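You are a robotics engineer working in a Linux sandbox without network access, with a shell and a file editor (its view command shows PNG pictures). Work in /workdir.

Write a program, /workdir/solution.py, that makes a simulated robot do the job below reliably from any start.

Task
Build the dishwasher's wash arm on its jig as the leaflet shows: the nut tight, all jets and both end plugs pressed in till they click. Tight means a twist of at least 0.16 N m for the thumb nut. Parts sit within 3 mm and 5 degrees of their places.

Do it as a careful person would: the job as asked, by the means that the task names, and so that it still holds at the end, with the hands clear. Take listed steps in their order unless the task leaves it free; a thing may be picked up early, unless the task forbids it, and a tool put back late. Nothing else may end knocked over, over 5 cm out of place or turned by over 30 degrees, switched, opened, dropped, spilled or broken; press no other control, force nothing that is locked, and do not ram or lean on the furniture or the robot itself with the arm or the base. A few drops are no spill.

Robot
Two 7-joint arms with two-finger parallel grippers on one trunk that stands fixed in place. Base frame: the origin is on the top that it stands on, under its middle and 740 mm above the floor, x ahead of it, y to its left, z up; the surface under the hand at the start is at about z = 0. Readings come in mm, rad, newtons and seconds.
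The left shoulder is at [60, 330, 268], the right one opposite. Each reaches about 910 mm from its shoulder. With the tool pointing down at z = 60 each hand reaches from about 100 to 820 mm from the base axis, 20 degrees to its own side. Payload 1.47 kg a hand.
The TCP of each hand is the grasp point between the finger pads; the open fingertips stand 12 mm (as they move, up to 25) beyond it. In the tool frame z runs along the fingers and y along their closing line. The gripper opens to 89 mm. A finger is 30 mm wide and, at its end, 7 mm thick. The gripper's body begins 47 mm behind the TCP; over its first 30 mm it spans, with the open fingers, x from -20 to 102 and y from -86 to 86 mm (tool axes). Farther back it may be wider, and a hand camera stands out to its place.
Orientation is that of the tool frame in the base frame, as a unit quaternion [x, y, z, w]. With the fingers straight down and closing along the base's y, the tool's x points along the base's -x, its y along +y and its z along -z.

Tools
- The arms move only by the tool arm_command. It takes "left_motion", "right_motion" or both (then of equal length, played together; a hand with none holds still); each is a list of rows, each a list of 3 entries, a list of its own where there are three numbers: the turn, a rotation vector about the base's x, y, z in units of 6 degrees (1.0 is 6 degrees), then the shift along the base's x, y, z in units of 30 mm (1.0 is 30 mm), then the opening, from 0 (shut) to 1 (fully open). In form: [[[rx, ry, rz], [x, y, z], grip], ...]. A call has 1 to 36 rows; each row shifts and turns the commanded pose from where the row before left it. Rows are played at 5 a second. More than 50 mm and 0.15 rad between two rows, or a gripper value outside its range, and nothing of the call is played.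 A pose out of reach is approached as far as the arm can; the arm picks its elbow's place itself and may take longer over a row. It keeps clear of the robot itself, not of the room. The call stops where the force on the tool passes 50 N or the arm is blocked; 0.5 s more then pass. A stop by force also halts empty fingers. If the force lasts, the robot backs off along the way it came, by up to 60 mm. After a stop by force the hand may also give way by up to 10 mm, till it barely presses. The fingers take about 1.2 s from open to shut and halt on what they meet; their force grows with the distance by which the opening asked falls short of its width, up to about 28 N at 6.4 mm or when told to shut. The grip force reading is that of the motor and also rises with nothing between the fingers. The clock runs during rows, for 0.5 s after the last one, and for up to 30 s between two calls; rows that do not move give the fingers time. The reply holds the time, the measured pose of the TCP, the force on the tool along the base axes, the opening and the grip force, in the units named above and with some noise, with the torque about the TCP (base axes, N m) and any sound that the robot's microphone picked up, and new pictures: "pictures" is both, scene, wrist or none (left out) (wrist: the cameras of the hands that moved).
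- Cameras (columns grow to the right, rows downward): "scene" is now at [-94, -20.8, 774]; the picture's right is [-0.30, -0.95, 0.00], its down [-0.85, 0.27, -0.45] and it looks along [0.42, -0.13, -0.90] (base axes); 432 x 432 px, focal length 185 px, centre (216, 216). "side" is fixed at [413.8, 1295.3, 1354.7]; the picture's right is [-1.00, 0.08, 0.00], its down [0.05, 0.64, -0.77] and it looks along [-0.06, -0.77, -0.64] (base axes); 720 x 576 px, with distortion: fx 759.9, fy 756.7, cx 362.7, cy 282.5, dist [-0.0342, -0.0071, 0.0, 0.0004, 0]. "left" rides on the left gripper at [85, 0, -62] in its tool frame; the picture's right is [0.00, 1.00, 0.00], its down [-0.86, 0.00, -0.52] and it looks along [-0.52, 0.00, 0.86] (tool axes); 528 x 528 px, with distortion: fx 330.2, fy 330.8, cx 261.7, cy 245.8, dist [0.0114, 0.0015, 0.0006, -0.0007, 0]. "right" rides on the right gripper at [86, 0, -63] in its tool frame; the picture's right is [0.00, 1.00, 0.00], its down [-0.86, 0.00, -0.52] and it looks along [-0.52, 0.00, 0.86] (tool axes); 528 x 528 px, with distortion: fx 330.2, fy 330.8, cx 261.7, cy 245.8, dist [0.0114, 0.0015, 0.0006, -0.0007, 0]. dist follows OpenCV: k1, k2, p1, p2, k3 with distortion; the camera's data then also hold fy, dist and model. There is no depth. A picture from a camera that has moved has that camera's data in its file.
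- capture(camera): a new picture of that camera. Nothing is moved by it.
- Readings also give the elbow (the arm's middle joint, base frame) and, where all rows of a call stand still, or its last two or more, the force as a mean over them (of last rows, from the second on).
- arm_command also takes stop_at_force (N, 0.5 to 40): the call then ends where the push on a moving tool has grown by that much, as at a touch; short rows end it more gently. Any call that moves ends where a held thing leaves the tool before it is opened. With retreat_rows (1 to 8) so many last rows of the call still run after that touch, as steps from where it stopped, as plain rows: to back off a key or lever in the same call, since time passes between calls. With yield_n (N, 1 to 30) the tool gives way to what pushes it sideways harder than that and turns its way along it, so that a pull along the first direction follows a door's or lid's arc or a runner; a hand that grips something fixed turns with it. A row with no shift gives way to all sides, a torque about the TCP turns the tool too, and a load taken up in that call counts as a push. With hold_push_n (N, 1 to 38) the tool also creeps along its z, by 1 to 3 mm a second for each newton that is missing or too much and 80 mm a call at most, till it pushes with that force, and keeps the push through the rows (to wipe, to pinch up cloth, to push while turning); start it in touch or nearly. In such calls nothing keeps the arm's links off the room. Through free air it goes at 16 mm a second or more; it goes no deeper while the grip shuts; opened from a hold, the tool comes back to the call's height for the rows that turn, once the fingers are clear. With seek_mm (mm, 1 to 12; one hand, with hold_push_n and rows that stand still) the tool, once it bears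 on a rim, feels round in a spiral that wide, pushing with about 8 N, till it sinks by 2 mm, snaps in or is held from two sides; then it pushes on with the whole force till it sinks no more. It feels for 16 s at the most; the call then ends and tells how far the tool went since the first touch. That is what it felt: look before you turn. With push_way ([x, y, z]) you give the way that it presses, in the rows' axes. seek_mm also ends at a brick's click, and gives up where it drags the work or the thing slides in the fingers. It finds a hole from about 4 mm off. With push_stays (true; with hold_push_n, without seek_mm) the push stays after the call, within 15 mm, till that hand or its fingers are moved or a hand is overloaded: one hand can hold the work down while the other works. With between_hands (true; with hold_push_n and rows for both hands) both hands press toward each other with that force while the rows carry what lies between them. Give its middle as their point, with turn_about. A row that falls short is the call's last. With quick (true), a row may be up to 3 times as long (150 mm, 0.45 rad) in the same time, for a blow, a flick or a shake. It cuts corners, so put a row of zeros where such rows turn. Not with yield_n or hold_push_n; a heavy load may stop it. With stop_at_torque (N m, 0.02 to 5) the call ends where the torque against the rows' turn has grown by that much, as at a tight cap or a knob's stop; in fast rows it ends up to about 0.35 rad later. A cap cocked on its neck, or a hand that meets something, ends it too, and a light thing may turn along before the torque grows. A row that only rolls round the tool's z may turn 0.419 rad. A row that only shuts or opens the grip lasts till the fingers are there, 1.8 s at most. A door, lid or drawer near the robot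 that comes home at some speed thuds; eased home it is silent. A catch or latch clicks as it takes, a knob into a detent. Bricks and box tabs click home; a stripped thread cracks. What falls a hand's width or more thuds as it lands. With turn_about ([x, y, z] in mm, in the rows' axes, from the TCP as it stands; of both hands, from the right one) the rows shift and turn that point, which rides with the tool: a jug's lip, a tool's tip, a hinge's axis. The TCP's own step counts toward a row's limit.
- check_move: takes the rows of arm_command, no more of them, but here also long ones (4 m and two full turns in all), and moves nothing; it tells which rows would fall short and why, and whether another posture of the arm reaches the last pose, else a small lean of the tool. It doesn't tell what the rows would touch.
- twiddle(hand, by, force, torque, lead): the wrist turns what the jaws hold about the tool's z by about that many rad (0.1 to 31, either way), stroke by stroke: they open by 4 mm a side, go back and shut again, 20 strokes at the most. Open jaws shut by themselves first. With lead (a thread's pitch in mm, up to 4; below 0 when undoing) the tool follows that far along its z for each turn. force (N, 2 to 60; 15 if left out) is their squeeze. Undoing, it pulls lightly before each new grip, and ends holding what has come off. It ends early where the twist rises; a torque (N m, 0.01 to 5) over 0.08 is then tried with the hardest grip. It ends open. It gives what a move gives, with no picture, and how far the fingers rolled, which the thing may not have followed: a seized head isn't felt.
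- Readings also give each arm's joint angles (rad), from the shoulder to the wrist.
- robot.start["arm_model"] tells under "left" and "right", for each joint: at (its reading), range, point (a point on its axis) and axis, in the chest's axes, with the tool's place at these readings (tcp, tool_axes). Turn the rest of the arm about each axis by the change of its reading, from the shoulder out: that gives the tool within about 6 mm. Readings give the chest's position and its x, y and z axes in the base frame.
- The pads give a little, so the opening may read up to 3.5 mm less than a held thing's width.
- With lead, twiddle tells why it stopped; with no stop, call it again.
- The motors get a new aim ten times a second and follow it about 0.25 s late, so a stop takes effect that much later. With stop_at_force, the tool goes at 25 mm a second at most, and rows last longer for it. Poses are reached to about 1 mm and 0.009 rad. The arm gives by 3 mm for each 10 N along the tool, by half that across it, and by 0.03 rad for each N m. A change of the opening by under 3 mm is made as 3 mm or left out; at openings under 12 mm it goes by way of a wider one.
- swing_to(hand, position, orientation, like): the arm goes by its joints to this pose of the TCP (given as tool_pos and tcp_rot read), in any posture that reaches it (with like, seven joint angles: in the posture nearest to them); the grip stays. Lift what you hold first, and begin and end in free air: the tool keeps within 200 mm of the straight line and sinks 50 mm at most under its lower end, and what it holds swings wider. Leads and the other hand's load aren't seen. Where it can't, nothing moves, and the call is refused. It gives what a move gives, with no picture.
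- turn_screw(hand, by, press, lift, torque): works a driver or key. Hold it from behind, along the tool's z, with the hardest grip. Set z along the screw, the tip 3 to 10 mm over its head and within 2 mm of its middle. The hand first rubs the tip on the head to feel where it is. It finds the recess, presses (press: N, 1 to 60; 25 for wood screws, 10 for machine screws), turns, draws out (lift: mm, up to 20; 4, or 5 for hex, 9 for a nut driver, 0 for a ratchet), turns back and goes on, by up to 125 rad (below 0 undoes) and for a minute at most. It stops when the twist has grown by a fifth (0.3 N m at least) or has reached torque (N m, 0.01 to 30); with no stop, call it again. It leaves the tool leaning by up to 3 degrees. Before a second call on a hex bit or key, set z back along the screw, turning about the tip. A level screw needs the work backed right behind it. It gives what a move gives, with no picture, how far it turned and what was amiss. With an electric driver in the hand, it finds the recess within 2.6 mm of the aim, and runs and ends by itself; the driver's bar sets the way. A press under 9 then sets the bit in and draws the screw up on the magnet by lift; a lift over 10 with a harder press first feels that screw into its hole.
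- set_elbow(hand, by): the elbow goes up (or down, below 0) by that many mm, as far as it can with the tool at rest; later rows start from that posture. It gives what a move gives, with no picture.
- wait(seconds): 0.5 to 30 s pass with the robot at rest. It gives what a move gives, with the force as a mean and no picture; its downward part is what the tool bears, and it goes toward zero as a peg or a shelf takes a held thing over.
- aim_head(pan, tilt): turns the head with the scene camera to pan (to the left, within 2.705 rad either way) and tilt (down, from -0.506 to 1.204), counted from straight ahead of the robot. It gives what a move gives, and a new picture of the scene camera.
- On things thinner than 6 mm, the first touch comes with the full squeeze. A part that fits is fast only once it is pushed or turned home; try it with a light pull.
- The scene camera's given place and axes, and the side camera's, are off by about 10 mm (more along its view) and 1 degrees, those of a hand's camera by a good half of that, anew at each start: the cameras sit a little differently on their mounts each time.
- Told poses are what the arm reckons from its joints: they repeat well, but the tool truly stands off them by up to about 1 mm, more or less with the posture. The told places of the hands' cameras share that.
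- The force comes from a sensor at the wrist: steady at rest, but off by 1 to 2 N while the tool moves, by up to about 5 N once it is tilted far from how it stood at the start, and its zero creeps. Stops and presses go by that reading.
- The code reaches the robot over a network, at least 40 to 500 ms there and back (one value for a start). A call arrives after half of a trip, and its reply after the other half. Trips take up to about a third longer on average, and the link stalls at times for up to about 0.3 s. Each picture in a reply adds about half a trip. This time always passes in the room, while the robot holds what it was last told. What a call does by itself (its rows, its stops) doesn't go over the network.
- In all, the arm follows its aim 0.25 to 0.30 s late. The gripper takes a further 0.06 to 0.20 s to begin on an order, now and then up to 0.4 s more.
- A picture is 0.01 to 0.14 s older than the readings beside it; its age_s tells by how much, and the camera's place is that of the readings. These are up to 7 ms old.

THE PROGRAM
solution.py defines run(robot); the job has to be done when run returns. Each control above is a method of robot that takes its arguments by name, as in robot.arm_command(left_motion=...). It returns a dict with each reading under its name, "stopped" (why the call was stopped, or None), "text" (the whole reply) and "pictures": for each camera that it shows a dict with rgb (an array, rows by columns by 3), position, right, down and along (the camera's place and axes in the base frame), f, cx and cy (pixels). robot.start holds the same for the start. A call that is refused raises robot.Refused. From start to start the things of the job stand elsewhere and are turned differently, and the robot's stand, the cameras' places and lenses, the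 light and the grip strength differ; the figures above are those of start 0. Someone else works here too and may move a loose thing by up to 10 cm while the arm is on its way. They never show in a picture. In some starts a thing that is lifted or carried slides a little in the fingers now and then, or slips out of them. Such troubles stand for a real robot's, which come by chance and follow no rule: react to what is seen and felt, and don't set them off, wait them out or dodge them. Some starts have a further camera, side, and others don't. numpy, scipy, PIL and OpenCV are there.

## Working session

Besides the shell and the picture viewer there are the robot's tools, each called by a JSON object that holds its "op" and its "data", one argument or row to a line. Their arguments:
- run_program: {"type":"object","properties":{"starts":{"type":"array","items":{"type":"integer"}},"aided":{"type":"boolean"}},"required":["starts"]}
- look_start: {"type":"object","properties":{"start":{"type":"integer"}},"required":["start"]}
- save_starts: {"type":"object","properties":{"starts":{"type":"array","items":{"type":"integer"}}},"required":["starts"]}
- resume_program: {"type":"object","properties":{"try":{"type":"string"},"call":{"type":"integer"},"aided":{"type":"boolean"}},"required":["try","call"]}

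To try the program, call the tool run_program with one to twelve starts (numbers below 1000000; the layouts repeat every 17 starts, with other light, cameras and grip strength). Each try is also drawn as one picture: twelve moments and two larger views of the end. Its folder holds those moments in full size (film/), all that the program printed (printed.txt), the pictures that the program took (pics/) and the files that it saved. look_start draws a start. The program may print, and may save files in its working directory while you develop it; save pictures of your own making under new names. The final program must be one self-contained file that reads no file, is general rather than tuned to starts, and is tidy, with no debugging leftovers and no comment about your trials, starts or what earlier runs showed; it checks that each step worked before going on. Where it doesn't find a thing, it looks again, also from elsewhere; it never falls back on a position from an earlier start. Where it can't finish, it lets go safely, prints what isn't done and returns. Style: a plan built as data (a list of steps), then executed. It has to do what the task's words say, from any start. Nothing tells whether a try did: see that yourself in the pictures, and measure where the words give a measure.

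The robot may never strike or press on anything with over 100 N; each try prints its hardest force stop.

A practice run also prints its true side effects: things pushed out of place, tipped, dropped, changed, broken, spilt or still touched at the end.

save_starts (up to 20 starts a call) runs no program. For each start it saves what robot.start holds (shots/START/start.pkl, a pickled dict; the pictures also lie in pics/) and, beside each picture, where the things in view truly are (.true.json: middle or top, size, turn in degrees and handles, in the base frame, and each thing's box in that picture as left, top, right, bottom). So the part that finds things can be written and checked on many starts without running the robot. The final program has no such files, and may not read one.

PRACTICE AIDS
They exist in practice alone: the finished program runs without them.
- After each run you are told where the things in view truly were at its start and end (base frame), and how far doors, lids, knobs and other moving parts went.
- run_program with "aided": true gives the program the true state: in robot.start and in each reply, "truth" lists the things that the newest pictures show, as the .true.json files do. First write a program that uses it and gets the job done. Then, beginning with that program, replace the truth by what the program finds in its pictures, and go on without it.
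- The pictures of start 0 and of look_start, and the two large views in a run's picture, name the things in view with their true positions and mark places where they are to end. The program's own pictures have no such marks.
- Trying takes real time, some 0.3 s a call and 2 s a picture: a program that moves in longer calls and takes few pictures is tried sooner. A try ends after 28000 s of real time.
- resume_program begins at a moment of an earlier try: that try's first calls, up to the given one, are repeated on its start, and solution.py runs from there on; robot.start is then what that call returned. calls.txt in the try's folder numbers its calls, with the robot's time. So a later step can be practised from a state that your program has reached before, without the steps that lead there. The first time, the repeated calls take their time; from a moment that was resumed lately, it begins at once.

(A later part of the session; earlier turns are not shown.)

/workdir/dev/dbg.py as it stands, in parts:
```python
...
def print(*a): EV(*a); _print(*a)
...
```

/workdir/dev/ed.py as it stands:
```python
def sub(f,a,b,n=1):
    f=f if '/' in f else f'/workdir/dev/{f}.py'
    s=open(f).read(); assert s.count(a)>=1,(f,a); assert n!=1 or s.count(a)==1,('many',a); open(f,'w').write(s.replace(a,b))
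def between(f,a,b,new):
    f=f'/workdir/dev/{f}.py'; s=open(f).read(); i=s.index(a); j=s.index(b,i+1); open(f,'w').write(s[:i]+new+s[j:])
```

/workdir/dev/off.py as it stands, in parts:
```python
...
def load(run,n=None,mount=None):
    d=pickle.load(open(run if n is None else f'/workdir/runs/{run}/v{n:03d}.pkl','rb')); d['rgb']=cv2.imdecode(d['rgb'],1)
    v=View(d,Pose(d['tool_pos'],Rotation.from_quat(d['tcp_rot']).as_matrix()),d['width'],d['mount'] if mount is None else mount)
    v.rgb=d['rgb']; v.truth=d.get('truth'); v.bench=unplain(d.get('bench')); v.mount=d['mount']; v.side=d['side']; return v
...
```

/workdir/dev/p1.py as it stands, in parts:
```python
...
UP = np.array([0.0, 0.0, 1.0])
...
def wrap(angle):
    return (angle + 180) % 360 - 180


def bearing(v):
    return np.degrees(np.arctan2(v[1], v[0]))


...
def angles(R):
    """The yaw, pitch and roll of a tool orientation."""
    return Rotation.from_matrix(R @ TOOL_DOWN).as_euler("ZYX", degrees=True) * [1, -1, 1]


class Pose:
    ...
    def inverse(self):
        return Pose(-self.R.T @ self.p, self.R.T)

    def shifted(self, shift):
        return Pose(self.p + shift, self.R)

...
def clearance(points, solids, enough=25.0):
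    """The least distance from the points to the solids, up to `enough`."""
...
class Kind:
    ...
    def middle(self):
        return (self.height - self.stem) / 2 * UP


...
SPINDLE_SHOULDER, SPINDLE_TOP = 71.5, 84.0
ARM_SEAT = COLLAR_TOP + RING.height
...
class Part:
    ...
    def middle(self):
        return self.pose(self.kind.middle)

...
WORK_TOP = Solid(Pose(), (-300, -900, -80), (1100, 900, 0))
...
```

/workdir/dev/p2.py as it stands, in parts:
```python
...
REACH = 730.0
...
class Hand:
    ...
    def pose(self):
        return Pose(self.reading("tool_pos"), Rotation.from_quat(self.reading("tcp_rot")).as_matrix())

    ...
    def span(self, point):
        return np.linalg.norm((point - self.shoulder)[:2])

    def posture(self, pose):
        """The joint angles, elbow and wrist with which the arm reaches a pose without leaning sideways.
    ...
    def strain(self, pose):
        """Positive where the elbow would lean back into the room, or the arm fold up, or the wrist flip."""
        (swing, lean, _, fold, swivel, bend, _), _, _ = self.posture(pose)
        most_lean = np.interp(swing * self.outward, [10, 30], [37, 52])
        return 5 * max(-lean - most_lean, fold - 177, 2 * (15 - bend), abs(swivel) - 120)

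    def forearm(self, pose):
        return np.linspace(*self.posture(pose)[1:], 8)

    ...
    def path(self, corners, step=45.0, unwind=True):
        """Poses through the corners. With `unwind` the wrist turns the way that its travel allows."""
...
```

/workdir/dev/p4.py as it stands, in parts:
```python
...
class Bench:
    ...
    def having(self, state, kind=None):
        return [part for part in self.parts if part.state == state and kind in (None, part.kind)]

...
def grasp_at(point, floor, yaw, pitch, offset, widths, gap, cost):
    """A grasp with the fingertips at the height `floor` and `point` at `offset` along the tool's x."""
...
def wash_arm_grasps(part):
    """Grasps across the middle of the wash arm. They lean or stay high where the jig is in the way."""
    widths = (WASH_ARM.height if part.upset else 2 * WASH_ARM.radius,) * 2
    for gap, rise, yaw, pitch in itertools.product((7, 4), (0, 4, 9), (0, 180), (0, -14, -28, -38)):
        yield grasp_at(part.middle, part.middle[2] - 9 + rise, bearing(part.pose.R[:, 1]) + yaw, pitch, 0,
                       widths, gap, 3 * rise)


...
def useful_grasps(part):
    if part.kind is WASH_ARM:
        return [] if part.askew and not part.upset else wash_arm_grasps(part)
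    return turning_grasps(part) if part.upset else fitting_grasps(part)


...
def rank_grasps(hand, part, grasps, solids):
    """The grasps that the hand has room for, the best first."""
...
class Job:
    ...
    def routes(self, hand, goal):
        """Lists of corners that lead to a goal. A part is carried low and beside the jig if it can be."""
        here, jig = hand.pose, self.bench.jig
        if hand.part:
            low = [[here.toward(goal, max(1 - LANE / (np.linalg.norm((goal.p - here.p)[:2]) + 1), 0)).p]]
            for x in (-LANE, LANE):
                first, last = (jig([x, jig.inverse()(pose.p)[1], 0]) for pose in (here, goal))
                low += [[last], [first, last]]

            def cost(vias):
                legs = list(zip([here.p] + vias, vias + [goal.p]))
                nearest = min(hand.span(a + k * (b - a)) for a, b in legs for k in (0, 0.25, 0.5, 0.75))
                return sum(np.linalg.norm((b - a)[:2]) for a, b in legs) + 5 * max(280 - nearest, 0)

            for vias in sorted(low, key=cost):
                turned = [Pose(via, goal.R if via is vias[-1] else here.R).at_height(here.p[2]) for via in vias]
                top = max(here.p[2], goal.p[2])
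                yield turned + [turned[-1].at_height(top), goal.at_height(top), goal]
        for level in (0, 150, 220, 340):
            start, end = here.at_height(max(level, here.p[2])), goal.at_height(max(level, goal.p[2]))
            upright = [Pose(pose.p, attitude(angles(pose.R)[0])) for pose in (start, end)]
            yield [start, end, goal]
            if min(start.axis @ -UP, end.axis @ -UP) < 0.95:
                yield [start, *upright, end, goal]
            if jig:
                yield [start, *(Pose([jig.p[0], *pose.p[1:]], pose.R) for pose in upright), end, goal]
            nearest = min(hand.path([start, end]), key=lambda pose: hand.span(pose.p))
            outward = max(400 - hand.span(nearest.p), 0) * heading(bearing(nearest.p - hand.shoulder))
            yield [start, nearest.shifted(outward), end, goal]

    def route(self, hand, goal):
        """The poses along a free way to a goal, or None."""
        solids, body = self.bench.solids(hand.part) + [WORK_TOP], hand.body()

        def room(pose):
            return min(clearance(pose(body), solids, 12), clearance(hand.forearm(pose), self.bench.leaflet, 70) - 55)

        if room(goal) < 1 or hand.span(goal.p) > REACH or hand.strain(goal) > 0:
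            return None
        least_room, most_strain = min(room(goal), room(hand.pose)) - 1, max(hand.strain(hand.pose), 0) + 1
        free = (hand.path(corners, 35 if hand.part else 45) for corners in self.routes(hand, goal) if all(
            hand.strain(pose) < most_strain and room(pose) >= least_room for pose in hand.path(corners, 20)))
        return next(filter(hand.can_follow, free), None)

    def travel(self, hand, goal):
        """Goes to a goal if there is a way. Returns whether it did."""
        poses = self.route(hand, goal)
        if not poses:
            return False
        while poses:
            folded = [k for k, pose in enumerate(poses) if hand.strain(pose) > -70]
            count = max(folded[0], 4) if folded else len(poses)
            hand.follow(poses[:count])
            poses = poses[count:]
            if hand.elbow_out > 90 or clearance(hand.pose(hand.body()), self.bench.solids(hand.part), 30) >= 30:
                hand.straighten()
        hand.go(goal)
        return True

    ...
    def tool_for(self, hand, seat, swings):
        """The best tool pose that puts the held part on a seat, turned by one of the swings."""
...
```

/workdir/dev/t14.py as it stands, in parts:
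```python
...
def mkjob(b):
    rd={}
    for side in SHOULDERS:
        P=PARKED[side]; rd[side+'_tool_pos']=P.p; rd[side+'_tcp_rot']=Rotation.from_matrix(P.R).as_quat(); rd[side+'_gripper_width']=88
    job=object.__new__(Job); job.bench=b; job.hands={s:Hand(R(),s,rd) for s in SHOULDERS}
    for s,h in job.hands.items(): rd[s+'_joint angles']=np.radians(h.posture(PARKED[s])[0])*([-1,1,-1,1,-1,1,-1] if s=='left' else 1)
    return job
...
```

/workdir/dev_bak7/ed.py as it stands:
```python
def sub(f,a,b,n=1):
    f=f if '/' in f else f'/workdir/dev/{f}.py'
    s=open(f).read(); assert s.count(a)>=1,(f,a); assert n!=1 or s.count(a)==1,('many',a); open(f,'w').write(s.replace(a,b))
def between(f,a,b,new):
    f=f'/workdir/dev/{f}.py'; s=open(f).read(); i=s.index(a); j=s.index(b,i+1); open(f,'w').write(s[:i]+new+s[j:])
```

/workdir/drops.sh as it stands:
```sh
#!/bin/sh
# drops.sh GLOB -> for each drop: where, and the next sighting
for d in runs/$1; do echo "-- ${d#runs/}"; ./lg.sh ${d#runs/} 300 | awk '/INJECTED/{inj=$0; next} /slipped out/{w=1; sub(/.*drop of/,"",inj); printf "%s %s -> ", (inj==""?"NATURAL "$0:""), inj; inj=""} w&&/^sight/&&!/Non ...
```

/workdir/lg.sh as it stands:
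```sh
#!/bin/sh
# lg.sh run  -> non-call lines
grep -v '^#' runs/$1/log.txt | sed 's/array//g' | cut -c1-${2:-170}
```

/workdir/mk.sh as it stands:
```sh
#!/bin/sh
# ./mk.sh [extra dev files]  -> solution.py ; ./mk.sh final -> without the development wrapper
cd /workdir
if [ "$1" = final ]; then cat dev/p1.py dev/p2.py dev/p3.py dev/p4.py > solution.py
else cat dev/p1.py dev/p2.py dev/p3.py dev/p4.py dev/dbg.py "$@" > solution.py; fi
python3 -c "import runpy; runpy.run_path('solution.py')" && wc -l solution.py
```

```bash
cd /workdir && cat > /tmp/e5.py <<'E'
exec(open('/workdir/dev/ed.py').read())
between('p4','    def route(self','    def travel(','''    def route(self, hand, goal):
        """The poses along a free way to a goal, or None. Only what is close at its ends may be passed closely."""
        solids, body, leaflet = self.bench.solids(hand.part) + [WORK_TOP], hand.body(), self.bench.leaflet
        if (hand.span(goal.p) > REACH or hand.strain(goal) > 0 or clearance(goal(body), solids, 1) < 1
                or clearance(hand.forearm(goal), leaflet, 56) < 56):
            return None
        ends = np.concatenate([hand.pose(body), goal(body)])
        margins = [([solid], clearance(ends, [solid], 12) - 1) for solid in solids]
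        margins = [(group, margin) for group, margin in margins if margin < 11] + [
            ([solid for (solid,), margin in margins if margin >= 11], 9)]
        arm_margin = min(clearance(hand.forearm(pose), leaflet, 67) for pose in (hand.pose, goal)) - 1
        most_strain = max(hand.strain(hand.pose), 0) + 1

        def is_free(pose):
            points = pose(body)
            return (hand.strain(pose) < most_strain and clearance(hand.forearm(pose), leaflet, 67) >= arm_margin
                    and all(clearance(points, group, margin) >= margin for group, margin in margins))

        free = (hand.path(corners, 35 if hand.part else 45) for corners in self.routes(hand, goal)
                if all(map(is_free, hand.path(corners, 20))))
        return next(filter(hand.can_follow, free), None)

''')
E
python3 /tmp/e5.py; cat > dev/t25.py <<'E'
exec(open('/workdir/dev/t14.py').read())
def sethand(h,P,w):
    h.readings[h.side+'_tool_pos']=P.p; h.readings[h.side+'_tcp_rot']=Rotation.from_matrix(P.R).as_quat(); h.readings[h.side+'_gripper_width']=w
    h.readings[h.side+'_joint angles']=np.radians(h.posture(P)[0])*([-1,1,-1,1,-1,1,-1] if h.side=='left' else 1)
if 't25' in sys.argv[0]:
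  for run in sorted(glob.glob('/workdir/runs/02[34]*')):
    V=[load(f) for f in sorted(glob.glob(run+'/v*.pkl'))[9:22]]
    v=[v for v in V if v.bench.jig and len(v.bench.having('fitted'))==1 and v.bench.arm.state=='loose'][0]
    b=v.bench; job=mkjob(b); h=job.hands['left']
    g=next(rank_grasps(h,b.arm,useful_grasps(b.arm),b.solids(b.arm)))
    h.part=b.arm; h.hold=g.tool.inverse()*b.arm.pose; sethand(h,g.tool.shifted(46*UP),54); h.opening=0
    seat=b.jig.shifted(ARM_SEAT*UP); tool=job.tool_for(h,seat,(0,180)); t0=time.time()
    P=job.route(h,tool.shifted((SPINDLE_TOP+13-ARM_SEAT)*UP))
    print(run[-11:],round(time.time()-t0,2),angles(g.tool.R).round()[:2],*[f'{p.p[0]-b.jig.p[0]:.0f},{p.p[2]:.0f}' for p in P])
E
python3 dev/t25.py
```

```text
023_start44 0.06 [ 87. -14.] -117,99 -117,125 -117,150 -88,150 -58,150 -29,150 0,150 0,125
023_start53 0.09 [ 85. -14.] -173,99 -173,125 -173,150 -139,150 -104,150 -69,150 -35,150 -0,150 -0,125
023_start57 0.09 [-94.  -0.] -96,97 -96,124 -96,150 -92,150 -88,150 -83,150 -79,150 -75,150 -71,150 -67,150 -63,150 -58,150 -54,150 -50,150 -46,150 -42,150 -38,150 -33,150 -29,150 -25,150 -21,150 -17,150 -13,150 -8,150 -4,150 0,150 0,122
023_start58 0.03 [105.  -0.] -120,71 -97,71 -74,71 -74,97 -74,122 -49,122 -25,122 0,122 0,122
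023_start59 0.17 [-103.   -0.] -148,101 -148,131 -148,160 -148,190 -148,220 -118,220 -89,220 -59,220 -30,220 0,220 0,220 0,220 0,220 0,220 0,220 0,220 0,220 0,220 0,220 0,220 0,220 0,220 0,220 0,220 0,220 0,220 0,220 0,220 0,220 0,220 0,220 0,220 0,187 0,155 0,122
023_start62 0.09 [101. -14.] -168,99 -168,125 -168,150 -134,150 -101,150 -67,150 -33,150 0,150 0,125
023_start63 0.04 [101.  -0.] -105,71 -76,71 -76,97 -76,122 -51,122 -25,122 0,122 0,122
023_start64 0.11 [-95.  -0.] -100,97 -100,124 -100,150 -67,150 -33,150 0,150 0,150 0,150 0,150 0,150 0,150 0,150 0,150 0,150 0,150 0,150 0,150 0,150 0,150 0,150 0,150 0,150 0,150 0,150 0,150 0,150 0,150 0,150 0,150 0,122
024_start57 0.09 [-94.  -0.] -96,97 -96,124 -96,150 -92,150 -88,150 -83,150 -79,150 -75,150 -71,150 -67,150 -63,150 -58,150 -54,150 -50,150 -46,150 -42,150 -38,150 -33,150 -29,150 -25,150 -21,150 -17,150 -13,150 -8,150 -4,150 0,150 0,122
024_start59 0.18 [-103.   -0.] -148,101 -148,131 -148,160 -148,190 -148,220 -118,220 -89,220 -59,220 -30,220 0,220 0,220 0,220 0,220 0,220 0,220 0,220 0,220 0,220 0,220 0,220 0,220 0,220 0,220 0,220 0,220 0,220 0,220 0,220 0,220 0,220 0,220 0,220 0,187 0,155 0,122
024_start65 0.07 [ 89. -14.] -151,99 -151,125 -151,150 -121,150 -90,150 -60,150 -30,150 0,150 0,125
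024_start66 0.1 [-91.  -0.] -87,97 -87,124 -87,150 -83,150 -79,150 -75,150 -72,150 -68,150 -64,150 -60,150 -56,150 -53,150 -49,150 -45,150 -41,150 -38,150 -34,150 -30,150 -26,150 -23,150 -19,150 -15,150 -11,150 -8,150 -4,150 0,150 0,122
024_start67 0.06 [ 94. -14.] -133,99 -133,125 -133,150 -100,150 -67,150 -33,150 0,150 0,125
024_start68 0.03 [92. -0.] -76,71 -76,97 -76,122 -51,122 -25,122 0,122 0,122
024_start69 0.07 [106.  -0.] -166,97 -166,124 -166,150 -133,150 -99,150 -66,150 -33,150 0,150 0,122
024_start70 0.03 [ 85. -14.] -141,74 -108,74 -75,74 -75,99 -75,125 -50,125 -25,125 -0,125 -0,125
```

```bash
cd /workdir && cat > /tmp/e6.py <<'E'
exec(open('/workdir/dev/ed.py').read())
sub('p4','''    for gap, rise, yaw, pitch in itertools.product((7, 4), (0, 4, 9), (0, 180), (0, -14, -28, -38)):
        yield grasp_at(part.middle, part.middle[2] - 9 + rise, bearing(part.pose.R[:, 1]) + yaw, pitch, 0,
                       widths, gap, 3 * rise)''','''    yaws = bearing(part.pose.R[:, 1]) + np.array([0, 180])
    for gap, rise, yaw, pitch in itertools.product((7, 4), (0, 4, 9), yaws, (0, -14, -28, -38)):
        yield grasp_at(part.middle, part.middle[2] - 9 + rise, yaw, pitch, 0, widths, gap,
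                       3 * rise + abs(wrap(yaw - 90)) / 9)''')
sub('p4','''        here, jig = hand.pose, self.bench.jig
        if hand.part:''','''        here, jig, top = hand.pose, self.bench.jig, max(hand.pose.p[2], goal.p[2])
        if hand.part:''')
sub('p4','''                top = max(here.p[2], goal.p[2])
''','')
sub('p4','for level in (0, 150, 220, 340):','for level in (0, top, 150, 220, 340):')
E
python3 /tmp/e6.py; python3 dev/t25.py | cut -c1-150; grep "gripped wash" runs/024_start57/log.txt runs/024_start66/log.txt
```

```text
023_start44 0.06 [ 87. -14.] -117,99 -117,125 -88,125 -58,125 -29,125 0,125 0,125
023_start53 0.09 [ 85. -14.] -173,99 -173,125 -139,125 -104,125 -69,125 -35,125 -0,125 -0,125
023_start57 0.05 [ 86. -38.] -95,101 -95,127 -63,127 -32,127 -0,127 -0,127
023_start58 0.04 [105.  -0.] -120,71 -97,71 -74,71 -74,97 -74,122 -49,122 -25,122 0,122 0,122
023_start59 0.07 [ 77. -38.] -145,101 -145,127 -116,127 -87,127 -58,127 -29,127 -0,127 -0,127
023_start62 0.09 [101. -14.] -168,99 -168,125 -134,125 -101,125 -67,125 -33,125 0,125 0,125
023_start63 0.03 [101.  -0.] -105,71 -76,71 -76,97 -76,122 -51,122 -25,122 0,122 0,122
023_start64 0.05 [85. -0.] -100,97 -100,122 -75,122 -50,122 -25,122 0,122 0,122
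024_start57 0.06 [ 86. -38.] -95,101 -95,127 -63,127 -32,127 -0,127 -0,127
024_start59 0.07 [ 77. -38.] -145,101 -145,127 -116,127 -87,127 -58,127 -29,127 0,127 0,127
024_start65 0.06 [ 89. -14.] -151,99 -151,125 -121,125 -90,125 -60,125 -30,125 0,125 0,125
024_start66 0.04 [89. -0.] -69,71 -69,97 -69,122 -46,122 -23,122 0,122 0,122
024_start67 0.06 [ 94. -14.] -133,99 -133,125 -100,125 -67,125 -33,125 0,125 0,125
024_start68 0.03 [92. -0.] -76,71 -76,97 -76,122 -51,122 -25,122 0,122 0,122
024_start69 0.06 [106.  -0.] -166,97 -166,122 -133,122 -99,122 -66,122 -33,122 0,122 0,122
024_start70 0.03 [ 85. -14.] -141,74 -108,74 -75,74 -75,99 -75,125 -50,125 -25,125 -0,125 -0,125
runs/024_start57/log.txt:gripped wash arm  [ 285.  -245.7    0. ] ax [0. 0. 1.] tool [86.1  0.2  0. ] w 54.1
runs/024_start66/log.txt:gripped wash arm  [ 293.2 -285.7    0. ] ax [0. 0. 1.] tool [88.5  0.1  0.1] w 54.0
runs/024_start66/log.txt:gripped wash arm  [ 279.6 -284.4    0. ] ax [0. 0. 1.] tool [87.6  0.2  0. ] w 54.0
```

```bash
cd /workdir && cat > /tmp/t.py <<'E'
exec(open('/workdir/dev/t14.py').read())
for run in ('024_start57','024_start59'):
    V=[load(f) for f in sorted(glob.glob('/workdir/runs/'+run+'/v*.pkl'))[9:22]]
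    v=[v for v in V if v.bench.jig and len(v.bench.having('fitted'))==1 and v.bench.arm.state=='loose'][0]
    b=v.bench; job=mkjob(b); h=job.hands['left']; print(b.arm.pose.p,len(b.arm.failed_grasps))
    b.arm.failed_grasps.clear()
    print([(angles(g.tool.R).round()[:2],g.opening) for g in itertools.islice(rank_grasps(h,b.arm,useful_grasps(b.arm),b.solids(b.arm)),4)])
E
python3 /tmp/t.py
```

```text
[ 284.58 -245.45    0.  ] 1
[(array([86., -0.]), 62), (array([86., -0.]), 68), (array([86., -0.]), 62), (array([ 86., -14.]), 62)]
[ 231.78 -283.04    0.  ] 1
[(array([ 77., -14.]), 68), (array([ 77., -14.]), 62), (array([ 77., -14.]), 68), (array([77., -0.]), 68)]
```

```bash
cd /workdir && ./mk.sh
```

```text
1930 solution.py
```

{"op": "run_program", "data": {
  "starts": [71,72,73,74,75,76,77,78,79,80,81,82],
  "aided": true
}}

```text
start 71: the program ran to its end; ended at 811 s after 435 calls; force stops 0; side effects: none; picture: runs/025_start71/film.png
truly, at the start (base frame, mm): wash arm middle [185.0, -208.0, 12.0], turned -92.0 degrees; bearing ring middle [384.0, -34.0, 5.0], turned -64.0 degrees; bearing ring middle [195.0, 75.0, 5.0], turned -50.0 degrees; blue jet middle [249.0, -468.0, 19.0], turned -90.0 degrees; blue jet middle [293.0, -512.0, 19.0], turned -90.0 degrees; blue jet middle [337.0, -468.0, 19.0], turned -90.0 degrees; blue jet middle [337.0, -512.0, 19.0], turned -90.0 degrees; blue jet middle [381.0, -468.0, 19.0], turned -90.0 degrees; blue jet middle [249.0, -512.0, 19.0], turned -90.0 degrees; orange jet middle [293.0, -468.0, 19.0], turned -90.0 degrees; orange jet middle [381.0, -512.0, 19.0], turned -90.0 degrees; end plug middle [273.0, -52.0, 10.0], turned -88.0 degrees; end plug middle [346.0, 171.0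, 10.0], turned -48.0 degrees; thumb nut middle [481.0, 129.0, 9.0], turned -20.0 degrees; wash arm leaflet middle [545.0, -186.0, 133.0], turned -87.0 degrees
truly, at the end (base frame, mm): wash arm middle [330.0, -199.0, 51.0], turned -90.0 degrees; bearing ring middle [330.0, -200.0, 35.0], turned -20.0 degrees; bearing ring middle [330.0, -199.0, 68.0], turned -52.0 degrees; blue jet middle [330.0, -157.0, 66.0], turned 0.0 degrees; blue jet middle [330.0, -276.0, 66.0], turned -90.0 degrees; blue jet middle [330.0, -87.0, 66.0], turned 180.0 degrees; blue jet middle [330.0, -241.0, 66.0], turned -30.0 degrees; blue jet middle [330.0, -122.0, 66.0], turned -90.0 degrees; blue jet middle [330.0, -311.0, 66.0], turned -90.0 degrees; orange jet middle [330.0, -47.0, 66.0], turned -90.0 degrees; orange jet middle [330.0, -351.0, 66.0], turned -90.0 degrees; end plug middle [330.0, -5.0, 51.0], turned -180.0 degrees; end plug middle [330.0, -394.0, 51.0], turned 0.0 degrees; thumb nut middle [330.0, -200.0, 82.0], turned -1.0 degrees; pan support middle [345.0, 300.0, 31.0], turned -70.0 degrees; spill ring middle [345.0, 459.0, 9.0], turned -90.0 degrees
The wash arm is built.

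start 72: the program ran to its end; ended at 721 s after 436 calls; force stops 0; side effects: none; picture: runs/025_start72/film.png
truly, at the start (base frame, mm): wash arm middle [227.0, -214.0, 12.0], turned -93.0 degrees; bearing ring middle [132.0, -15.0, 5.0], turned 121.0 degrees; bearing ring middle [325.0, 42.0, 5.0], turned 10.0 degrees; blue jet middle [249.0, -468.0, 19.0], turned -90.0 degrees; blue jet middle [293.0, -512.0, 19.0], turned -90.0 degrees; blue jet middle [337.0, -468.0, 19.0], turned -90.0 degrees; blue jet middle [337.0, -512.0, 19.0], turned -90.0 degrees; blue jet middle [381.0, -468.0, 19.0], turned -90.0 degrees; blue jet middle [249.0, -512.0, 19.0], turned -90.0 degrees; orange jet middle [293.0, -468.0, 19.0], turned -90.0 degrees; orange jet middle [381.0, -512.0, 19.0], turned -90.0 degrees; end plug middle [473.0, 90.0, 10.0], turned -85.0 degrees; end plug middle [402.0, 176.0, 10.0], turned -103.0 degrees; thumb nut middle [425.0, -139.0, 9.0], turned -126.0 degrees; wash arm leaflet middle [571.0, -198.0, 133.0], turned -92.0 degrees
truly, at the end (base frame, mm): wash arm middle [330.0, -199.0, 51.0], turned -90.0 degrees; bearing ring middle [330.0, -200.0, 68.0], turned -179.0 degrees; blue jet middle [330.0, -276.0, 66.0], turned -90.0 degrees; blue jet middle [330.0, -241.0, 66.0], turned -30.0 degrees; blue jet middle [330.0, -311.0, 66.0], turned -90.0 degrees; orange jet middle [330.0, -351.0, 66.0], turned -90.0 degrees; end plug middle [330.0, -395.0, 51.0], turned 0.0 degrees; thumb nut middle [330.0, -200.0, 82.0], turned -46.0 degrees; pan support middle [345.0, 300.0, 31.0], turned -70.0 degrees; spill ring middle [345.0, 459.0, 9.0], turned -90.0 degrees; small burner head middle [178.0, 390.0, 13.0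], turned 75.0 degrees; large burner cap middle [178.0, 480.0, 8.0], turned -90.0 degrees; wash arm leaflet middle [571.0, -198.0, 133.0], turned -92.0 degrees
The wash arm is built.

start 73: the program ran to its end; ended at 645 s after 389 calls; force stops 0; side effects: none; picture: runs/025_start73/film.png
truly, at the start (base frame, mm): wash arm middle [251.0, -231.0, 12.0], turned -79.0 degrees; bearing ring middle [336.0, 19.0, 5.0], turned -25.0 degrees; bearing ring middle [191.0, 56.0, 5.0], turned -73.0 degrees; blue jet middle [299.0, -468.0, 19.0], turned -90.0 degrees; blue jet middle [343.0, -512.0, 19.0], turned -90.0 degrees; blue jet middle [387.0, -468.0, 19.0], turned -90.0 degrees; blue jet middle [387.0, -512.0, 19.0], turned -90.0 degrees; blue jet middle [431.0, -468.0, 19.0], turned -90.0 degrees; blue jet middle [299.0, -512.0, 19.0], turned -90.0 degrees; orange jet middle [343.0, -468.0, 19.0], turned -90.0 degrees; orange jet middle [431.0, -512.0, 19.0], turned -90.0 degrees; end plug middle [452.0, 64.0, 10.0], turned -134.0 degrees; end plug middle [456.0, 130.0, 10.0], turned -55.0 degrees; thumb nut middle [323.0, 85.0, 9.0], turned 98.0 degrees; wash arm leaflet middle [590.0, -267.0, 133.0], turned -80.0 degrees
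truly, at the end (base frame, mm): wash arm middle [380.0, -199.0, 51.0], turned -90.0 degrees; bearing ring middle [380.0, -200.0, 35.0], turned -23.0 degrees; bearing ring middle [380.0, -200.0, 68.0], turned -73.0 degrees; blue jet middle [380.0, -276.0, 66.0], turned -90.0 degrees; blue jet middle [380.0, -311.0, 66.0], turned -90.0 degrees; orange jet middle [379.0, -47.0, 66.0], turned -90.0 degrees; orange jet middle [380.0, -351.0, 66.0], turned -90.0 degrees; end plug middle [379.0, -5.0, 51.0], turned 180.0 degrees; end plug middle [381.0, -395.0, 51.0], turned 0.0 degrees; thumb nut middle [380.0, -200.0, 82.0], turned 100.0 degrees; pan support middle [395.0, 300.0, 31.0], turned -70.0 degrees; spill ring middle [395.0, 459.0, 9.0], turned -90.0 degrees; wash arm leaflet middle [590.0, -267.0, 133.0], turned -80.0 degrees; small burner head middle [228.0, 390.0, 13.0], turned 75.0 degrees; large burner cap middle [228.0, 480.0, 8.0], turned -90.0 degrees
The wash arm is built.

start 74: the program ran to its end; ended at 791 s after 495 calls; force stops 0; side effects: none; picture: runs/025_start74/film.png
truly, at the start (base frame, mm): wash arm middle [284.0, -246.0, 12.0], turned -94.0 degrees; bearing ring middle [236.0, 88.0, 5.0], turned 103.0 degrees; bearing ring middle [181.0, -190.0, 5.0], turned -8.0 degrees; blue jet middle [299.0, -518.0, 19.0], turned -90.0 degrees; blue jet middle [343.0, -562.0, 19.0], turned -90.0 degrees; blue jet middle [387.0, -518.0, 19.0], turned -90.0 degrees; blue jet middle [387.0, -562.0, 19.0], turned -90.0 degrees; blue jet middle [431.0, -518.0, 19.0], turned -90.0 degrees; blue jet middle [299.0, -562.0, 19.0], turned -90.0 degrees; orange jet middle [343.0, -518.0, 19.0], turned -90.0 degrees; orange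 jet middle [431.0, -562.0, 19.0], turned -90.0 degrees; end plug middle [391.0, -53.0, 10.0], turned -105.0 degrees; end plug middle [473.0, -39.0, 10.0], turned -79.0 degrees; thumb nut middle [464.0, -180.0, 9.0], turned 62.0 degrees
truly, at the end (base frame, mm): wash arm middle [380.0, -249.0, 51.0], turned -90.0 degrees; bearing ring middle [380.0, -250.0, 68.0], turned 103.0 degrees; bearing ring middle [380.0, -250.0, 35.0], turned -8.0 degrees; blue jet middle [380.0, -207.0, 66.0], turned -145.0 degrees; blue jet middle [380.0, -326.0, 66.0], turned -89.0 degrees; blue jet middle [380.0, -137.0, 66.0], turned -180.0 degrees; blue jet middle [380.0, -291.0, 66.0], turned -30.0 degrees; blue jet middle [380.0, -172.0, 66.0], turned -69.0 degrees; blue jet middle [380.0, -361.0, 66.0], turned -89.0 degrees; orange jet middle [380.0, -97.0, 66.0], turned -73.0 degrees; orange jet middle [380.0, -401.0, 66.0], turned -90.0 degrees; end plug middle [381.0, -444.0, 51.0], turned 0.0 degrees; end plug middle [379.0, -55.0, 51.0], turned -180.0 degrees; thumb nut middle [380.0, -250.0, 82.0], turned 62.0 degrees; spill ring middle [395.0, 409.0, 9.0], turned -90.0 degrees; pan support middle [395.0, 250.0, 31.0], turned -70.0 degrees
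wash arm: the wash arm slipped out
blue jet at 42 mm: the blue jet slipped out
The wash arm is built.

start 75: the program ran to its end; ended at 930 s after 585 calls; force stops 0; side effects: none; picture: runs/025_start75/film.png
truly, at the start (base frame, mm): wash arm middle [237.0, -280.0, 12.0], turned -75.0 degrees; bearing ring middle [225.0, 87.0, 5.0], turned 124.0 degrees; bearing ring middle [355.0, 31.0, 5.0], turned -166.0 degrees; blue jet middle [299.0, -518.0, 19.0], turned -90.0 degrees; blue jet middle [343.0, -562.0, 19.0], turned -90.0 degrees; blue jet middle [387.0, -518.0, 19.0], turned -90.0 degrees; blue jet middle [387.0, -562.0, 19.0], turned -90.0 degrees; blue jet middle [431.0, -518.0, 19.0], turned -90.0 degrees; blue jet middle [299.0, -562.0, 19.0], turned -90.0 degrees; orange jet middle [343.0, -518.0, 19.0], turned -90.0 degrees; orange jet middle [431.0, -562.0, 19.0], turned -90.0 degrees; end plug middle [396.0, -62.0, 10.0], turned -151.0 degrees; end plug middle [435.0, -1.0, 10.0], turned -91.0 degrees; thumb nut middle [266.0, 8.0, 9.0], turned 150.0 degrees; wash arm leaflet middle [585.0, -182.0, 133.0], turned -92.0 degrees; pan support middle [395.0, 250.0, 31.0], turned -70.0 degrees
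truly, at the end (base frame, mm): wash arm middle [380.0, -249.0, 51.0], turned -90.0 degrees; bearing ring middle [380.0, -250.0, 68.0], turned 123.0 degrees; blue jet middle [379.0, -326.0, 66.0], turned -91.0 degrees; blue jet middle [380.0, -291.0, 66.0], turned -31.0 degrees; blue jet middle [379.0, -361.0, 66.0], turned -91.0 degrees; orange jet middle [379.0, -401.0, 66.0], turned -107.0 degrees; end plug middle [382.0, -55.0, 51.0], turned 178.0 degrees; end plug middle [379.0, -444.0, 51.0], turned -1.0 degrees; thumb nut middle [380.0, -250.0, 82.0], turned 158.0 degrees; spill ring middle [395.0, 409.0, 9.0], turned -90.0 degrees; pan support middle [395.0, 250.0, 31.0], turned -70.0 degrees; large burner cap middle [228.0, 430.0, 8.0], turned -90.0 degrees; small burner head middle [228.0, 340.0, 13.0], turned 75.0 degrees; wash arm leaflet middle [585.0, -182.0, 133.0], turned -92.0 degrees
blue jet at 77 mm: the blue jet slipped out
blue jet at 77 mm: the blue jet has moved
blue jet at 77 mm: the blue jet is not where it was
blue jet at 77 mm: the blue jet has moved
blue jet at 77 mm: the blue jet is not where it was
The wash arm is built.

start 76: the program ran to its end; ended at 905 s after 567 calls; force stops 0; side effects: none; picture: runs/025_start76/film.png
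truly, at the start (base frame, mm): wash arm middle [232.0, -283.0, 12.0], turned -103.0 degrees; bearing ring middle [336.0, 124.0, 5.0], turned 146.0 degrees; bearing ring middle [106.0, -50.0, 5.0], turned 63.0 degrees; blue jet middle [299.0, -518.0, 19.0], turned -90.0 degrees; blue jet middle [343.0, -562.0, 19.0], turned -90.0 degrees; blue jet middle [387.0, -518.0, 19.0], turned -90.0 degrees; blue jet middle [387.0, -562.0, 19.0], turned -90.0 degrees; blue jet middle [431.0, -518.0, 19.0], turned -90.0 degrees; blue jet middle [299.0, -562.0, 19.0], turned -90.0 degrees; orange jet middle [343.0, -518.0, 19.0], turned -90.0 degrees; orange jet middle [431.0, -562.0, 19.0], turned -90.0 degrees; end plug middle [443.0, 28.0, 10.0], turned -96.0 degrees; end plug middle [552.0, 94.0, 10.0], turned -79.0 degrees; thumb nut middle [453.0, -120.0, 9.0], turned 103.0 degrees; wash arm leaflet middle [608.0, -297.0, 133.0], turned -87.0 degrees; pan support middle [395.0, 250.0, 31.0], turned -70.0 degrees
truly, at the end (base frame, mm): wash arm middle [380.0, -250.0, 51.0], turned -90.0 degrees; bearing ring middle [380.0, -250.0, 68.0], turned 147.0 degrees; bearing ring middle [380.0, -250.0, 35.0], turned 49.0 degrees; blue jet middle [380.0, -208.0, 66.0], turned 1.0 degrees; blue jet middle [381.0, -327.0, 66.0], turned -90.0 degrees; blue jet middle [379.0, -138.0, 66.0], turned -179.0 degrees; blue jet middle [380.0, -292.0, 66.0], turned -29.0 degrees; blue jet middle [380.0, -173.0, 66.0], turned -89.0 degrees; blue jet middle [381.0, -362.0, 66.0], turned -89.0 degrees; orange jet middle [379.0, -98.0, 66.0], turned -89.0 degrees; orange jet middle [381.0, -402.0, 66.0], turned -90.0 degrees; end plug middle [379.0, -55.0, 51.0], turned -180.0 degrees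; end plug middle [381.0, -444.0, 51.0], turned 0.0 degrees; thumb nut middle [380.0, -250.0, 82.0], turned -175.0 degrees; spill ring middle [395.0, 409.0, 9.0], turned -90.0 degrees; wash arm leaflet middle [608.0, -297.0, 133.0], turned -87.0 degrees
The wash arm is built.

start 77: the program ran to its end; ended at 799 s after 442 calls; force stops 0; side effects: none; picture: runs/025_start77/film.png
truly, at the start (base frame, mm): wash arm middle [268.0, -238.0, 12.0], turned -81.0 degrees; bearing ring middle [416.0, 47.0, 5.0], turned -102.0 degrees; bearing ring middle [240.0, 2.0, 5.0], turned 35.0 degrees; blue jet middle [299.0, -468.0, 19.0], turned -90.0 degrees; blue jet middle [343.0, -512.0, 19.0], turned -90.0 degrees; blue jet middle [387.0, -468.0, 19.0], turned -90.0 degrees; blue jet middle [387.0, -512.0, 19.0], turned -90.0 degrees; blue jet middle [431.0, -468.0, 19.0], turned -90.0 degrees; blue jet middle [299.0, -512.0, 19.0], turned -90.0 degrees; orange jet middle [343.0, -468.0, 19.0], turned -90.0 degrees; orange jet middle [431.0, -512.0, 19.0], turned -90.0 degrees; end plug middle [400.0, -20.0, 10.0], turned -104.0 degrees; end plug middle [420.0, 160.0, 10.0], turned -25.0 degrees; thumb nut middle [649.0, 71.0, 9.0], turned -114.0 degrees; wash arm leaflet middle [581.0, -251.0, 133.0], turned -92.0 degrees
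truly, at the end (base frame, mm): wash arm middle [380.0, -199.0, 51.0], turned -90.0 degrees; bearing ring middle [380.0, -200.0, 68.0], turned -102.0 degrees; bearing ring middle [380.0, -200.0, 35.0], turned 24.0 degrees; blue jet middle [380.0, -157.0, 66.0], turned 180.0 degrees; blue jet middle [380.0, -276.0, 66.0], turned -91.0 degrees; blue jet middle [381.0, -87.0, 66.0], turned 179.0 degrees; blue jet middle [380.0, -241.0, 66.0], turned -31.0 degrees; blue jet middle [380.0, -122.0, 66.0], turned -91.0 degrees; blue jet middle [379.0, -311.0, 66.0], turned -91.0 degrees; orange jet middle [381.0, -47.0, 66.0], turned -90.0 degrees; orange jet middle [379.0, -351.0, 66.0], turned -91.0 degrees; end plug middle [381.0, -5.0, 51.0], turned 179.0 degrees; end plug middle [379.0, -394.0, 51.0], turned 0.0 degrees; thumb nut middle [380.0, -200.0, 82.0], turned -87.0 degrees; pan support middle [395.0, 300.0, 31.0], turned -70.0 degrees; spill ring middle [395.0, 459.0, 9.0], turned -90.0 degrees
The wash arm is built.

start 78: the program ran to its end; ended at 698 s after 435 calls; force stops 0; side effects: none; picture: runs/025_start78/film.png
truly, at the start (base frame, mm): wash arm middle [213.0, -230.0, 12.0], turned -93.0 degrees; bearing ring middle [170.0, 29.0, 5.0], turned -56.0 degrees; bearing ring middle [277.0, 16.0, 5.0], turned -149.0 degrees; blue jet middle [249.0, -468.0, 19.0], turned -90.0 degrees; blue jet middle [293.0, -512.0, 19.0], turned -90.0 degrees; blue jet middle [337.0, -468.0, 19.0], turned -90.0 degrees; blue jet middle [337.0, -512.0, 19.0], turned -90.0 degrees; blue jet middle [381.0, -468.0, 19.0], turned -90.0 degrees; blue jet middle [249.0, -512.0, 19.0], turned -90.0 degrees; orange jet middle [293.0, -468.0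, 19.0], turned -90.0 degrees; orange jet middle [381.0, -512.0, 19.0], turned -90.0 degrees; end plug middle [426.0, 75.0, 10.0], turned -100.0 degrees; end plug middle [493.0, 64.0, 10.0], turned -92.0 degrees; thumb nut middle [233.0, 81.0, 9.0], turned 56.0 degrees; wash arm leaflet middle [539.0, -221.0, 133.0], turned -90.0 degrees
truly, at the end (base frame, mm): wash arm middle [330.0, -199.0, 51.0], turned -90.0 degrees; bearing ring middle [330.0, -200.0, 68.0], turned -55.0 degrees; bearing ring middle [330.0, -200.0, 35.0], turned -150.0 degrees; blue jet middle [330.0, -157.0, 66.0], turned 0.0 degrees; blue jet middle [330.0, -276.0, 66.0], turned -90.0 degrees; blue jet middle [329.0, -87.0, 66.0], turned -180.0 degrees; blue jet middle [330.0, -241.0, 66.0], turned -29.0 degrees; blue jet middle [330.0, -122.0, 66.0], turned -89.0 degrees; blue jet middle [331.0, -311.0, 66.0], turned -89.0 degrees; orange jet middle [329.0, -47.0, 66.0], turned -90.0 degrees; orange jet middle [331.0, -351.0, 66.0], turned -89.0 degrees; end plug middle [329.0, -5.0, 51.0], turned -180.0 degrees; end plug middle [331.0, -394.0, 51.0], turned 0.0 degrees; thumb nut middle [330.0, -200.0, 82.0], turned 56.0 degrees; pan support middle [345.0, 300.0, 31.0], turned -70.0 degrees; spill ring middle [345.0, 459.0, 9.0], turned -90.0 degrees
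The wash arm is built.

start 79: the program ran to its end; ended at 745 s after 450 calls; force stops 0; side effects: none; picture: runs/025_start79/film.png
truly, at the start (base frame, mm): wash arm middle [213.0, -233.0, 12.0], turned 101.0 degrees; bearing ring middle [294.0, 113.0, 5.0], turned -178.0 degrees; bearing ring middle [426.0, -50.0, 5.0], turned -24.0 degrees; blue jet middle [299.0, -518.0, 19.0], turned -90.0 degrees; blue jet middle [343.0, -562.0, 19.0], turned -90.0 degrees; blue jet middle [387.0, -518.0, 19.0], turned -90.0 degrees; blue jet middle [387.0, -562.0, 19.0], turned -90.0 degrees; blue jet middle [431.0, -518.0, 19.0], turned -90.0 degrees; blue jet middle [299.0, -562.0, 19.0], turned -90.0 degrees; orange jet middle [343.0, -518.0, 19.0], turned -90.0 degrees; orange jet middle [431.0, -562.0, 19.0], turned -90.0 degrees; end plug middle [315.0, -55.0, 10.0], turned -126.0 degrees; end plug middle [456.0, 116.0, 10.0], turned -89.0 degrees; thumb nut middle [465.0, -123.0, 9.0], turned 168.0 degrees; wash arm leaflet middle [607.0, -223.0, 133.0], turned -90.0 degrees; pan support middle [395.0, 250.0, 31.0], turned -70.0 degrees
truly, at the end (base frame, mm): wash arm middle [380.0, -249.0, 51.0], turned 90.0 degrees; bearing ring middle [380.0, -250.0, 68.0], turned -147.0 degrees; bearing ring middle [380.0, -250.0, 35.0], turned -24.0 degrees; blue jet middle [380.0, -207.0, 66.0], turned 0.0 degrees; blue jet middle [380.0, -326.0, 66.0], turned -89.0 degrees; blue jet middle [380.0, -137.0, 66.0], turned 180.0 degrees; blue jet middle [380.0, -291.0, 66.0], turned -30.0 degrees; blue jet middle [380.0, -172.0, 66.0], turned -89.0 degrees; blue jet middle [380.0, -361.0, 66.0], turned -89.0 degrees; orange jet middle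 [379.0, -97.0, 66.0], turned -90.0 degrees; orange jet middle [381.0, -401.0, 66.0], turned -90.0 degrees; end plug middle [379.0, -55.0, 51.0], turned -180.0 degrees; end plug middle [381.0, -444.0, 51.0], turned 0.0 degrees; thumb nut middle [380.0, -250.0, 82.0], turned -138.0 degrees; spill ring middle [395.0, 409.0, 9.0], turned -90.0 degrees; pan support middle [395.0, 250.0, 31.0], turned -70.0 degrees
upper ring: the fingers missed the bearing ring
The wash arm is built.

start 80: the program ran to its end; ended at 739 s after 405 calls; force stops 0; side effects: none; picture: runs/025_start80/film.png
truly, at the start (base frame, mm): wash arm middle [246.0, -266.0, 12.0], turned 101.0 degrees; bearing ring middle [73.0, -106.0, 5.0], turned 88.0 degrees; bearing ring middle [436.0, 1.0, 5.0], turned 66.0 degrees; blue jet middle [299.0, -518.0, 19.0], turned -90.0 degrees; blue jet middle [343.0, -562.0, 19.0], turned -90.0 degrees; blue jet middle [387.0, -518.0, 19.0], turned -90.0 degrees; blue jet middle [387.0, -562.0, 19.0], turned -90.0 degrees; blue jet middle [431.0, -518.0, 19.0], turned -90.0 degrees; blue jet middle [299.0, -562.0, 19.0], turned -90.0 degrees; orange jet middle [343.0, -518.0, 19.0], turned -90.0 degrees; orange jet middle [431.0, -562.0, 19.0], turned -90.0 degrees; end plug middle [363.0, -42.0, 10.0], turned -123.0 degrees; end plug middle [460.0, 86.0, 10.0], turned -86.0 degrees; thumb nut middle [451.0, -122.0, 9.0], turned -125.0 degrees; wash arm leaflet middle [604.0, -248.0, 133.0], turned -86.0 degrees; pan support middle [395.0, 250.0, 31.0], turned -70.0 degrees
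truly, at the end (base frame, mm): wash arm middle [380.0, -249.0, 51.0], turned 90.0 degrees; bearing ring middle [380.0, -250.0, 68.0], turned 88.0 degrees; bearing ring middle [380.0, -250.0, 35.0], turned 65.0 degrees; blue jet middle [379.0, -326.0, 66.0], turned -91.0 degrees; blue jet middle [380.0, -291.0, 66.0], turned -32.0 degrees; blue jet middle [379.0, -361.0, 66.0], turned -91.0 degrees; orange jet middle [379.0, -401.0, 66.0], turned -91.0 degrees; end plug middle [381.0, -55.0, 51.0], turned 179.0 degrees; end plug middle [379.0, -444.0, 51.0], turned 0.0 degrees; thumb nut middle [380.0, -250.0, 82.0], turned 176.0 degrees; spill ring middle [395.0, 409.0, 9.0], turned -90.0 degrees; pan support middle [395.0, 250.0, 31.0], turned -70.0 degrees; large burner cap middle [228.0, 430.0, 8.0], turned -90.0 degrees; small burner head middle [228.0, 340.0, 13.0], turned 75.0 degrees; wash arm leaflet middle [604.0, -248.0, 133.0], turned -86.0 degrees
The wash arm is built.

start 81: the program ran to its end; ended at 1094 s after 774 calls; force stops 0; side effects: none; picture: runs/025_start81/film.png
truly, at the start (base frame, mm): wash arm middle [230.0, -235.0, 12.0], turned -95.0 degrees; bearing ring middle [115.0, -83.0, 5.0], turned -78.0 degrees; bearing ring middle [484.0, 146.0, 5.0], turned 172.0 degrees; blue jet middle [249.0, -468.0, 19.0], turned -90.0 degrees; blue jet middle [293.0, -512.0, 19.0], turned -90.0 degrees; blue jet middle [337.0, -468.0, 19.0], turned -90.0 degrees; blue jet middle [337.0, -512.0, 19.0], turned -90.0 degrees; blue jet middle [381.0, -468.0, 19.0], turned -90.0 degrees; blue jet middle [249.0, -512.0, 19.0], turned -90.0 degrees; orange jet middle [293.0, -468.0, 19.0], turned -90.0 degrees; orange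 jet middle [381.0, -512.0, 19.0], turned -90.0 degrees; end plug middle [499.0, -30.0, 10.0], turned -104.0 degrees; end plug middle [444.0, 32.0, 10.0], turned -98.0 degrees; thumb nut middle [292.0, 54.0, 9.0], turned 67.0 degrees; wash arm leaflet middle [567.0, -296.0, 133.0], turned -92.0 degrees
truly, at the end (base frame, mm): wash arm middle [330.0, -199.0, 51.0], turned -90.0 degrees; bearing ring middle [330.0, -200.0, 35.0], turned -78.0 degrees; bearing ring middle [330.0, -200.0, 68.0], turned 172.0 degrees; blue jet middle [330.0, -157.0, 66.0], turned 1.0 degrees; blue jet middle [331.0, -276.0, 66.0], turned -88.0 degrees; blue jet middle [329.0, -87.0, 66.0], turned -178.0 degrees; blue jet middle [330.0, -241.0, 66.0], turned -28.0 degrees; blue jet middle [329.0, -122.0, 66.0], turned -88.0 degrees; blue jet middle [331.0, -311.0, 66.0], turned -89.0 degrees; orange jet middle [329.0, -47.0, 66.0], turned -88.0 degrees; orange jet middle [331.0, -351.0, 66.0], turned -88.0 degrees; end plug middle [329.0, -5.0, 51.0], turned -179.0 degrees; end plug middle [331.0, -395.0, 51.0], turned 1.0 degrees; thumb nut middle [330.0, -200.0, 82.0], turned 76.0 degrees; wash arm leaflet middle [567.0, -296.0, 133.0], turned -92.0 degrees; pan support middle [345.0, 300.0, 31.0], turned -70.0 degrees
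The wash arm is built.

start 82: the program ran to its end; ended at 751 s after 395 calls; force stops 0; side effects: none; picture: runs/025_start82/film.png
truly, at the start (base frame, mm): wash arm middle [229.0, -254.0, 12.0], turned -91.0 degrees; bearing ring middle [366.0, -13.0, 5.0], turned -20.0 degrees; bearing ring middle [338.0, -65.0, 5.0], turned 87.0 degrees; blue jet middle [299.0, -518.0, 19.0], turned -90.0 degrees; blue jet middle [343.0, -562.0, 19.0], turned -90.0 degrees; blue jet middle [387.0, -518.0, 19.0], turned -90.0 degrees; blue jet middle [387.0, -562.0, 19.0], turned -90.0 degrees; blue jet middle [431.0, -518.0, 19.0], turned -90.0 degrees; blue jet middle [299.0, -562.0, 19.0], turned -90.0 degrees; orange jet middle [343.0, -518.0, 19.0], turned -90.0 degrees; orange jet middle [431.0, -562.0, 19.0], turned -90.0 degrees; end plug middle [447.0, 14.0, 10.0], turned -120.0 degrees; end plug middle [451.0, 114.0, 10.0], turned -32.0 degrees; thumb nut middle [459.0, -69.0, 9.0], turned 44.0 degrees; wash arm leaflet middle [625.0, -209.0, 133.0], turned -91.0 degrees; pan support middle [395.0, 250.0, 31.0], turned -70.0 degrees
truly, at the end (base frame, mm): wash arm middle [380.0, -249.0, 51.0], turned -90.0 degrees; bearing ring middle [380.0, -250.0, 35.0], turned -21.0 degrees; bearing ring middle [380.0, -250.0, 68.0], turned 87.0 degrees; blue jet middle [380.0, -207.0, 66.0], turned -1.0 degrees; blue jet middle [379.0, -326.0, 66.0], turned -90.0 degrees; blue jet middle [381.0, -137.0, 66.0], turned 179.0 degrees; blue jet middle [380.0, -291.0, 66.0], turned -31.0 degrees; blue jet middle [381.0, -172.0, 66.0], turned -91.0 degrees; blue jet middle [379.0, -361.0, 66.0], turned -91.0 degrees; orange jet middle [381.0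, -97.0, 66.0], turned -91.0 degrees; orange jet middle [379.0, -401.0, 66.0], turned -91.0 degrees; end plug middle [381.0, -55.0, 51.0], turned 179.0 degrees; end plug middle [379.0, -444.0, 51.0], turned -1.0 degrees; thumb nut middle [380.0, -250.0, 82.0], turned 96.0 degrees; spill ring middle [395.0, 409.0, 9.0], turned -90.0 degrees; pan support middle [395.0, 250.0, 31.0], turned -70.0 degrees
The wash arm is built.
```

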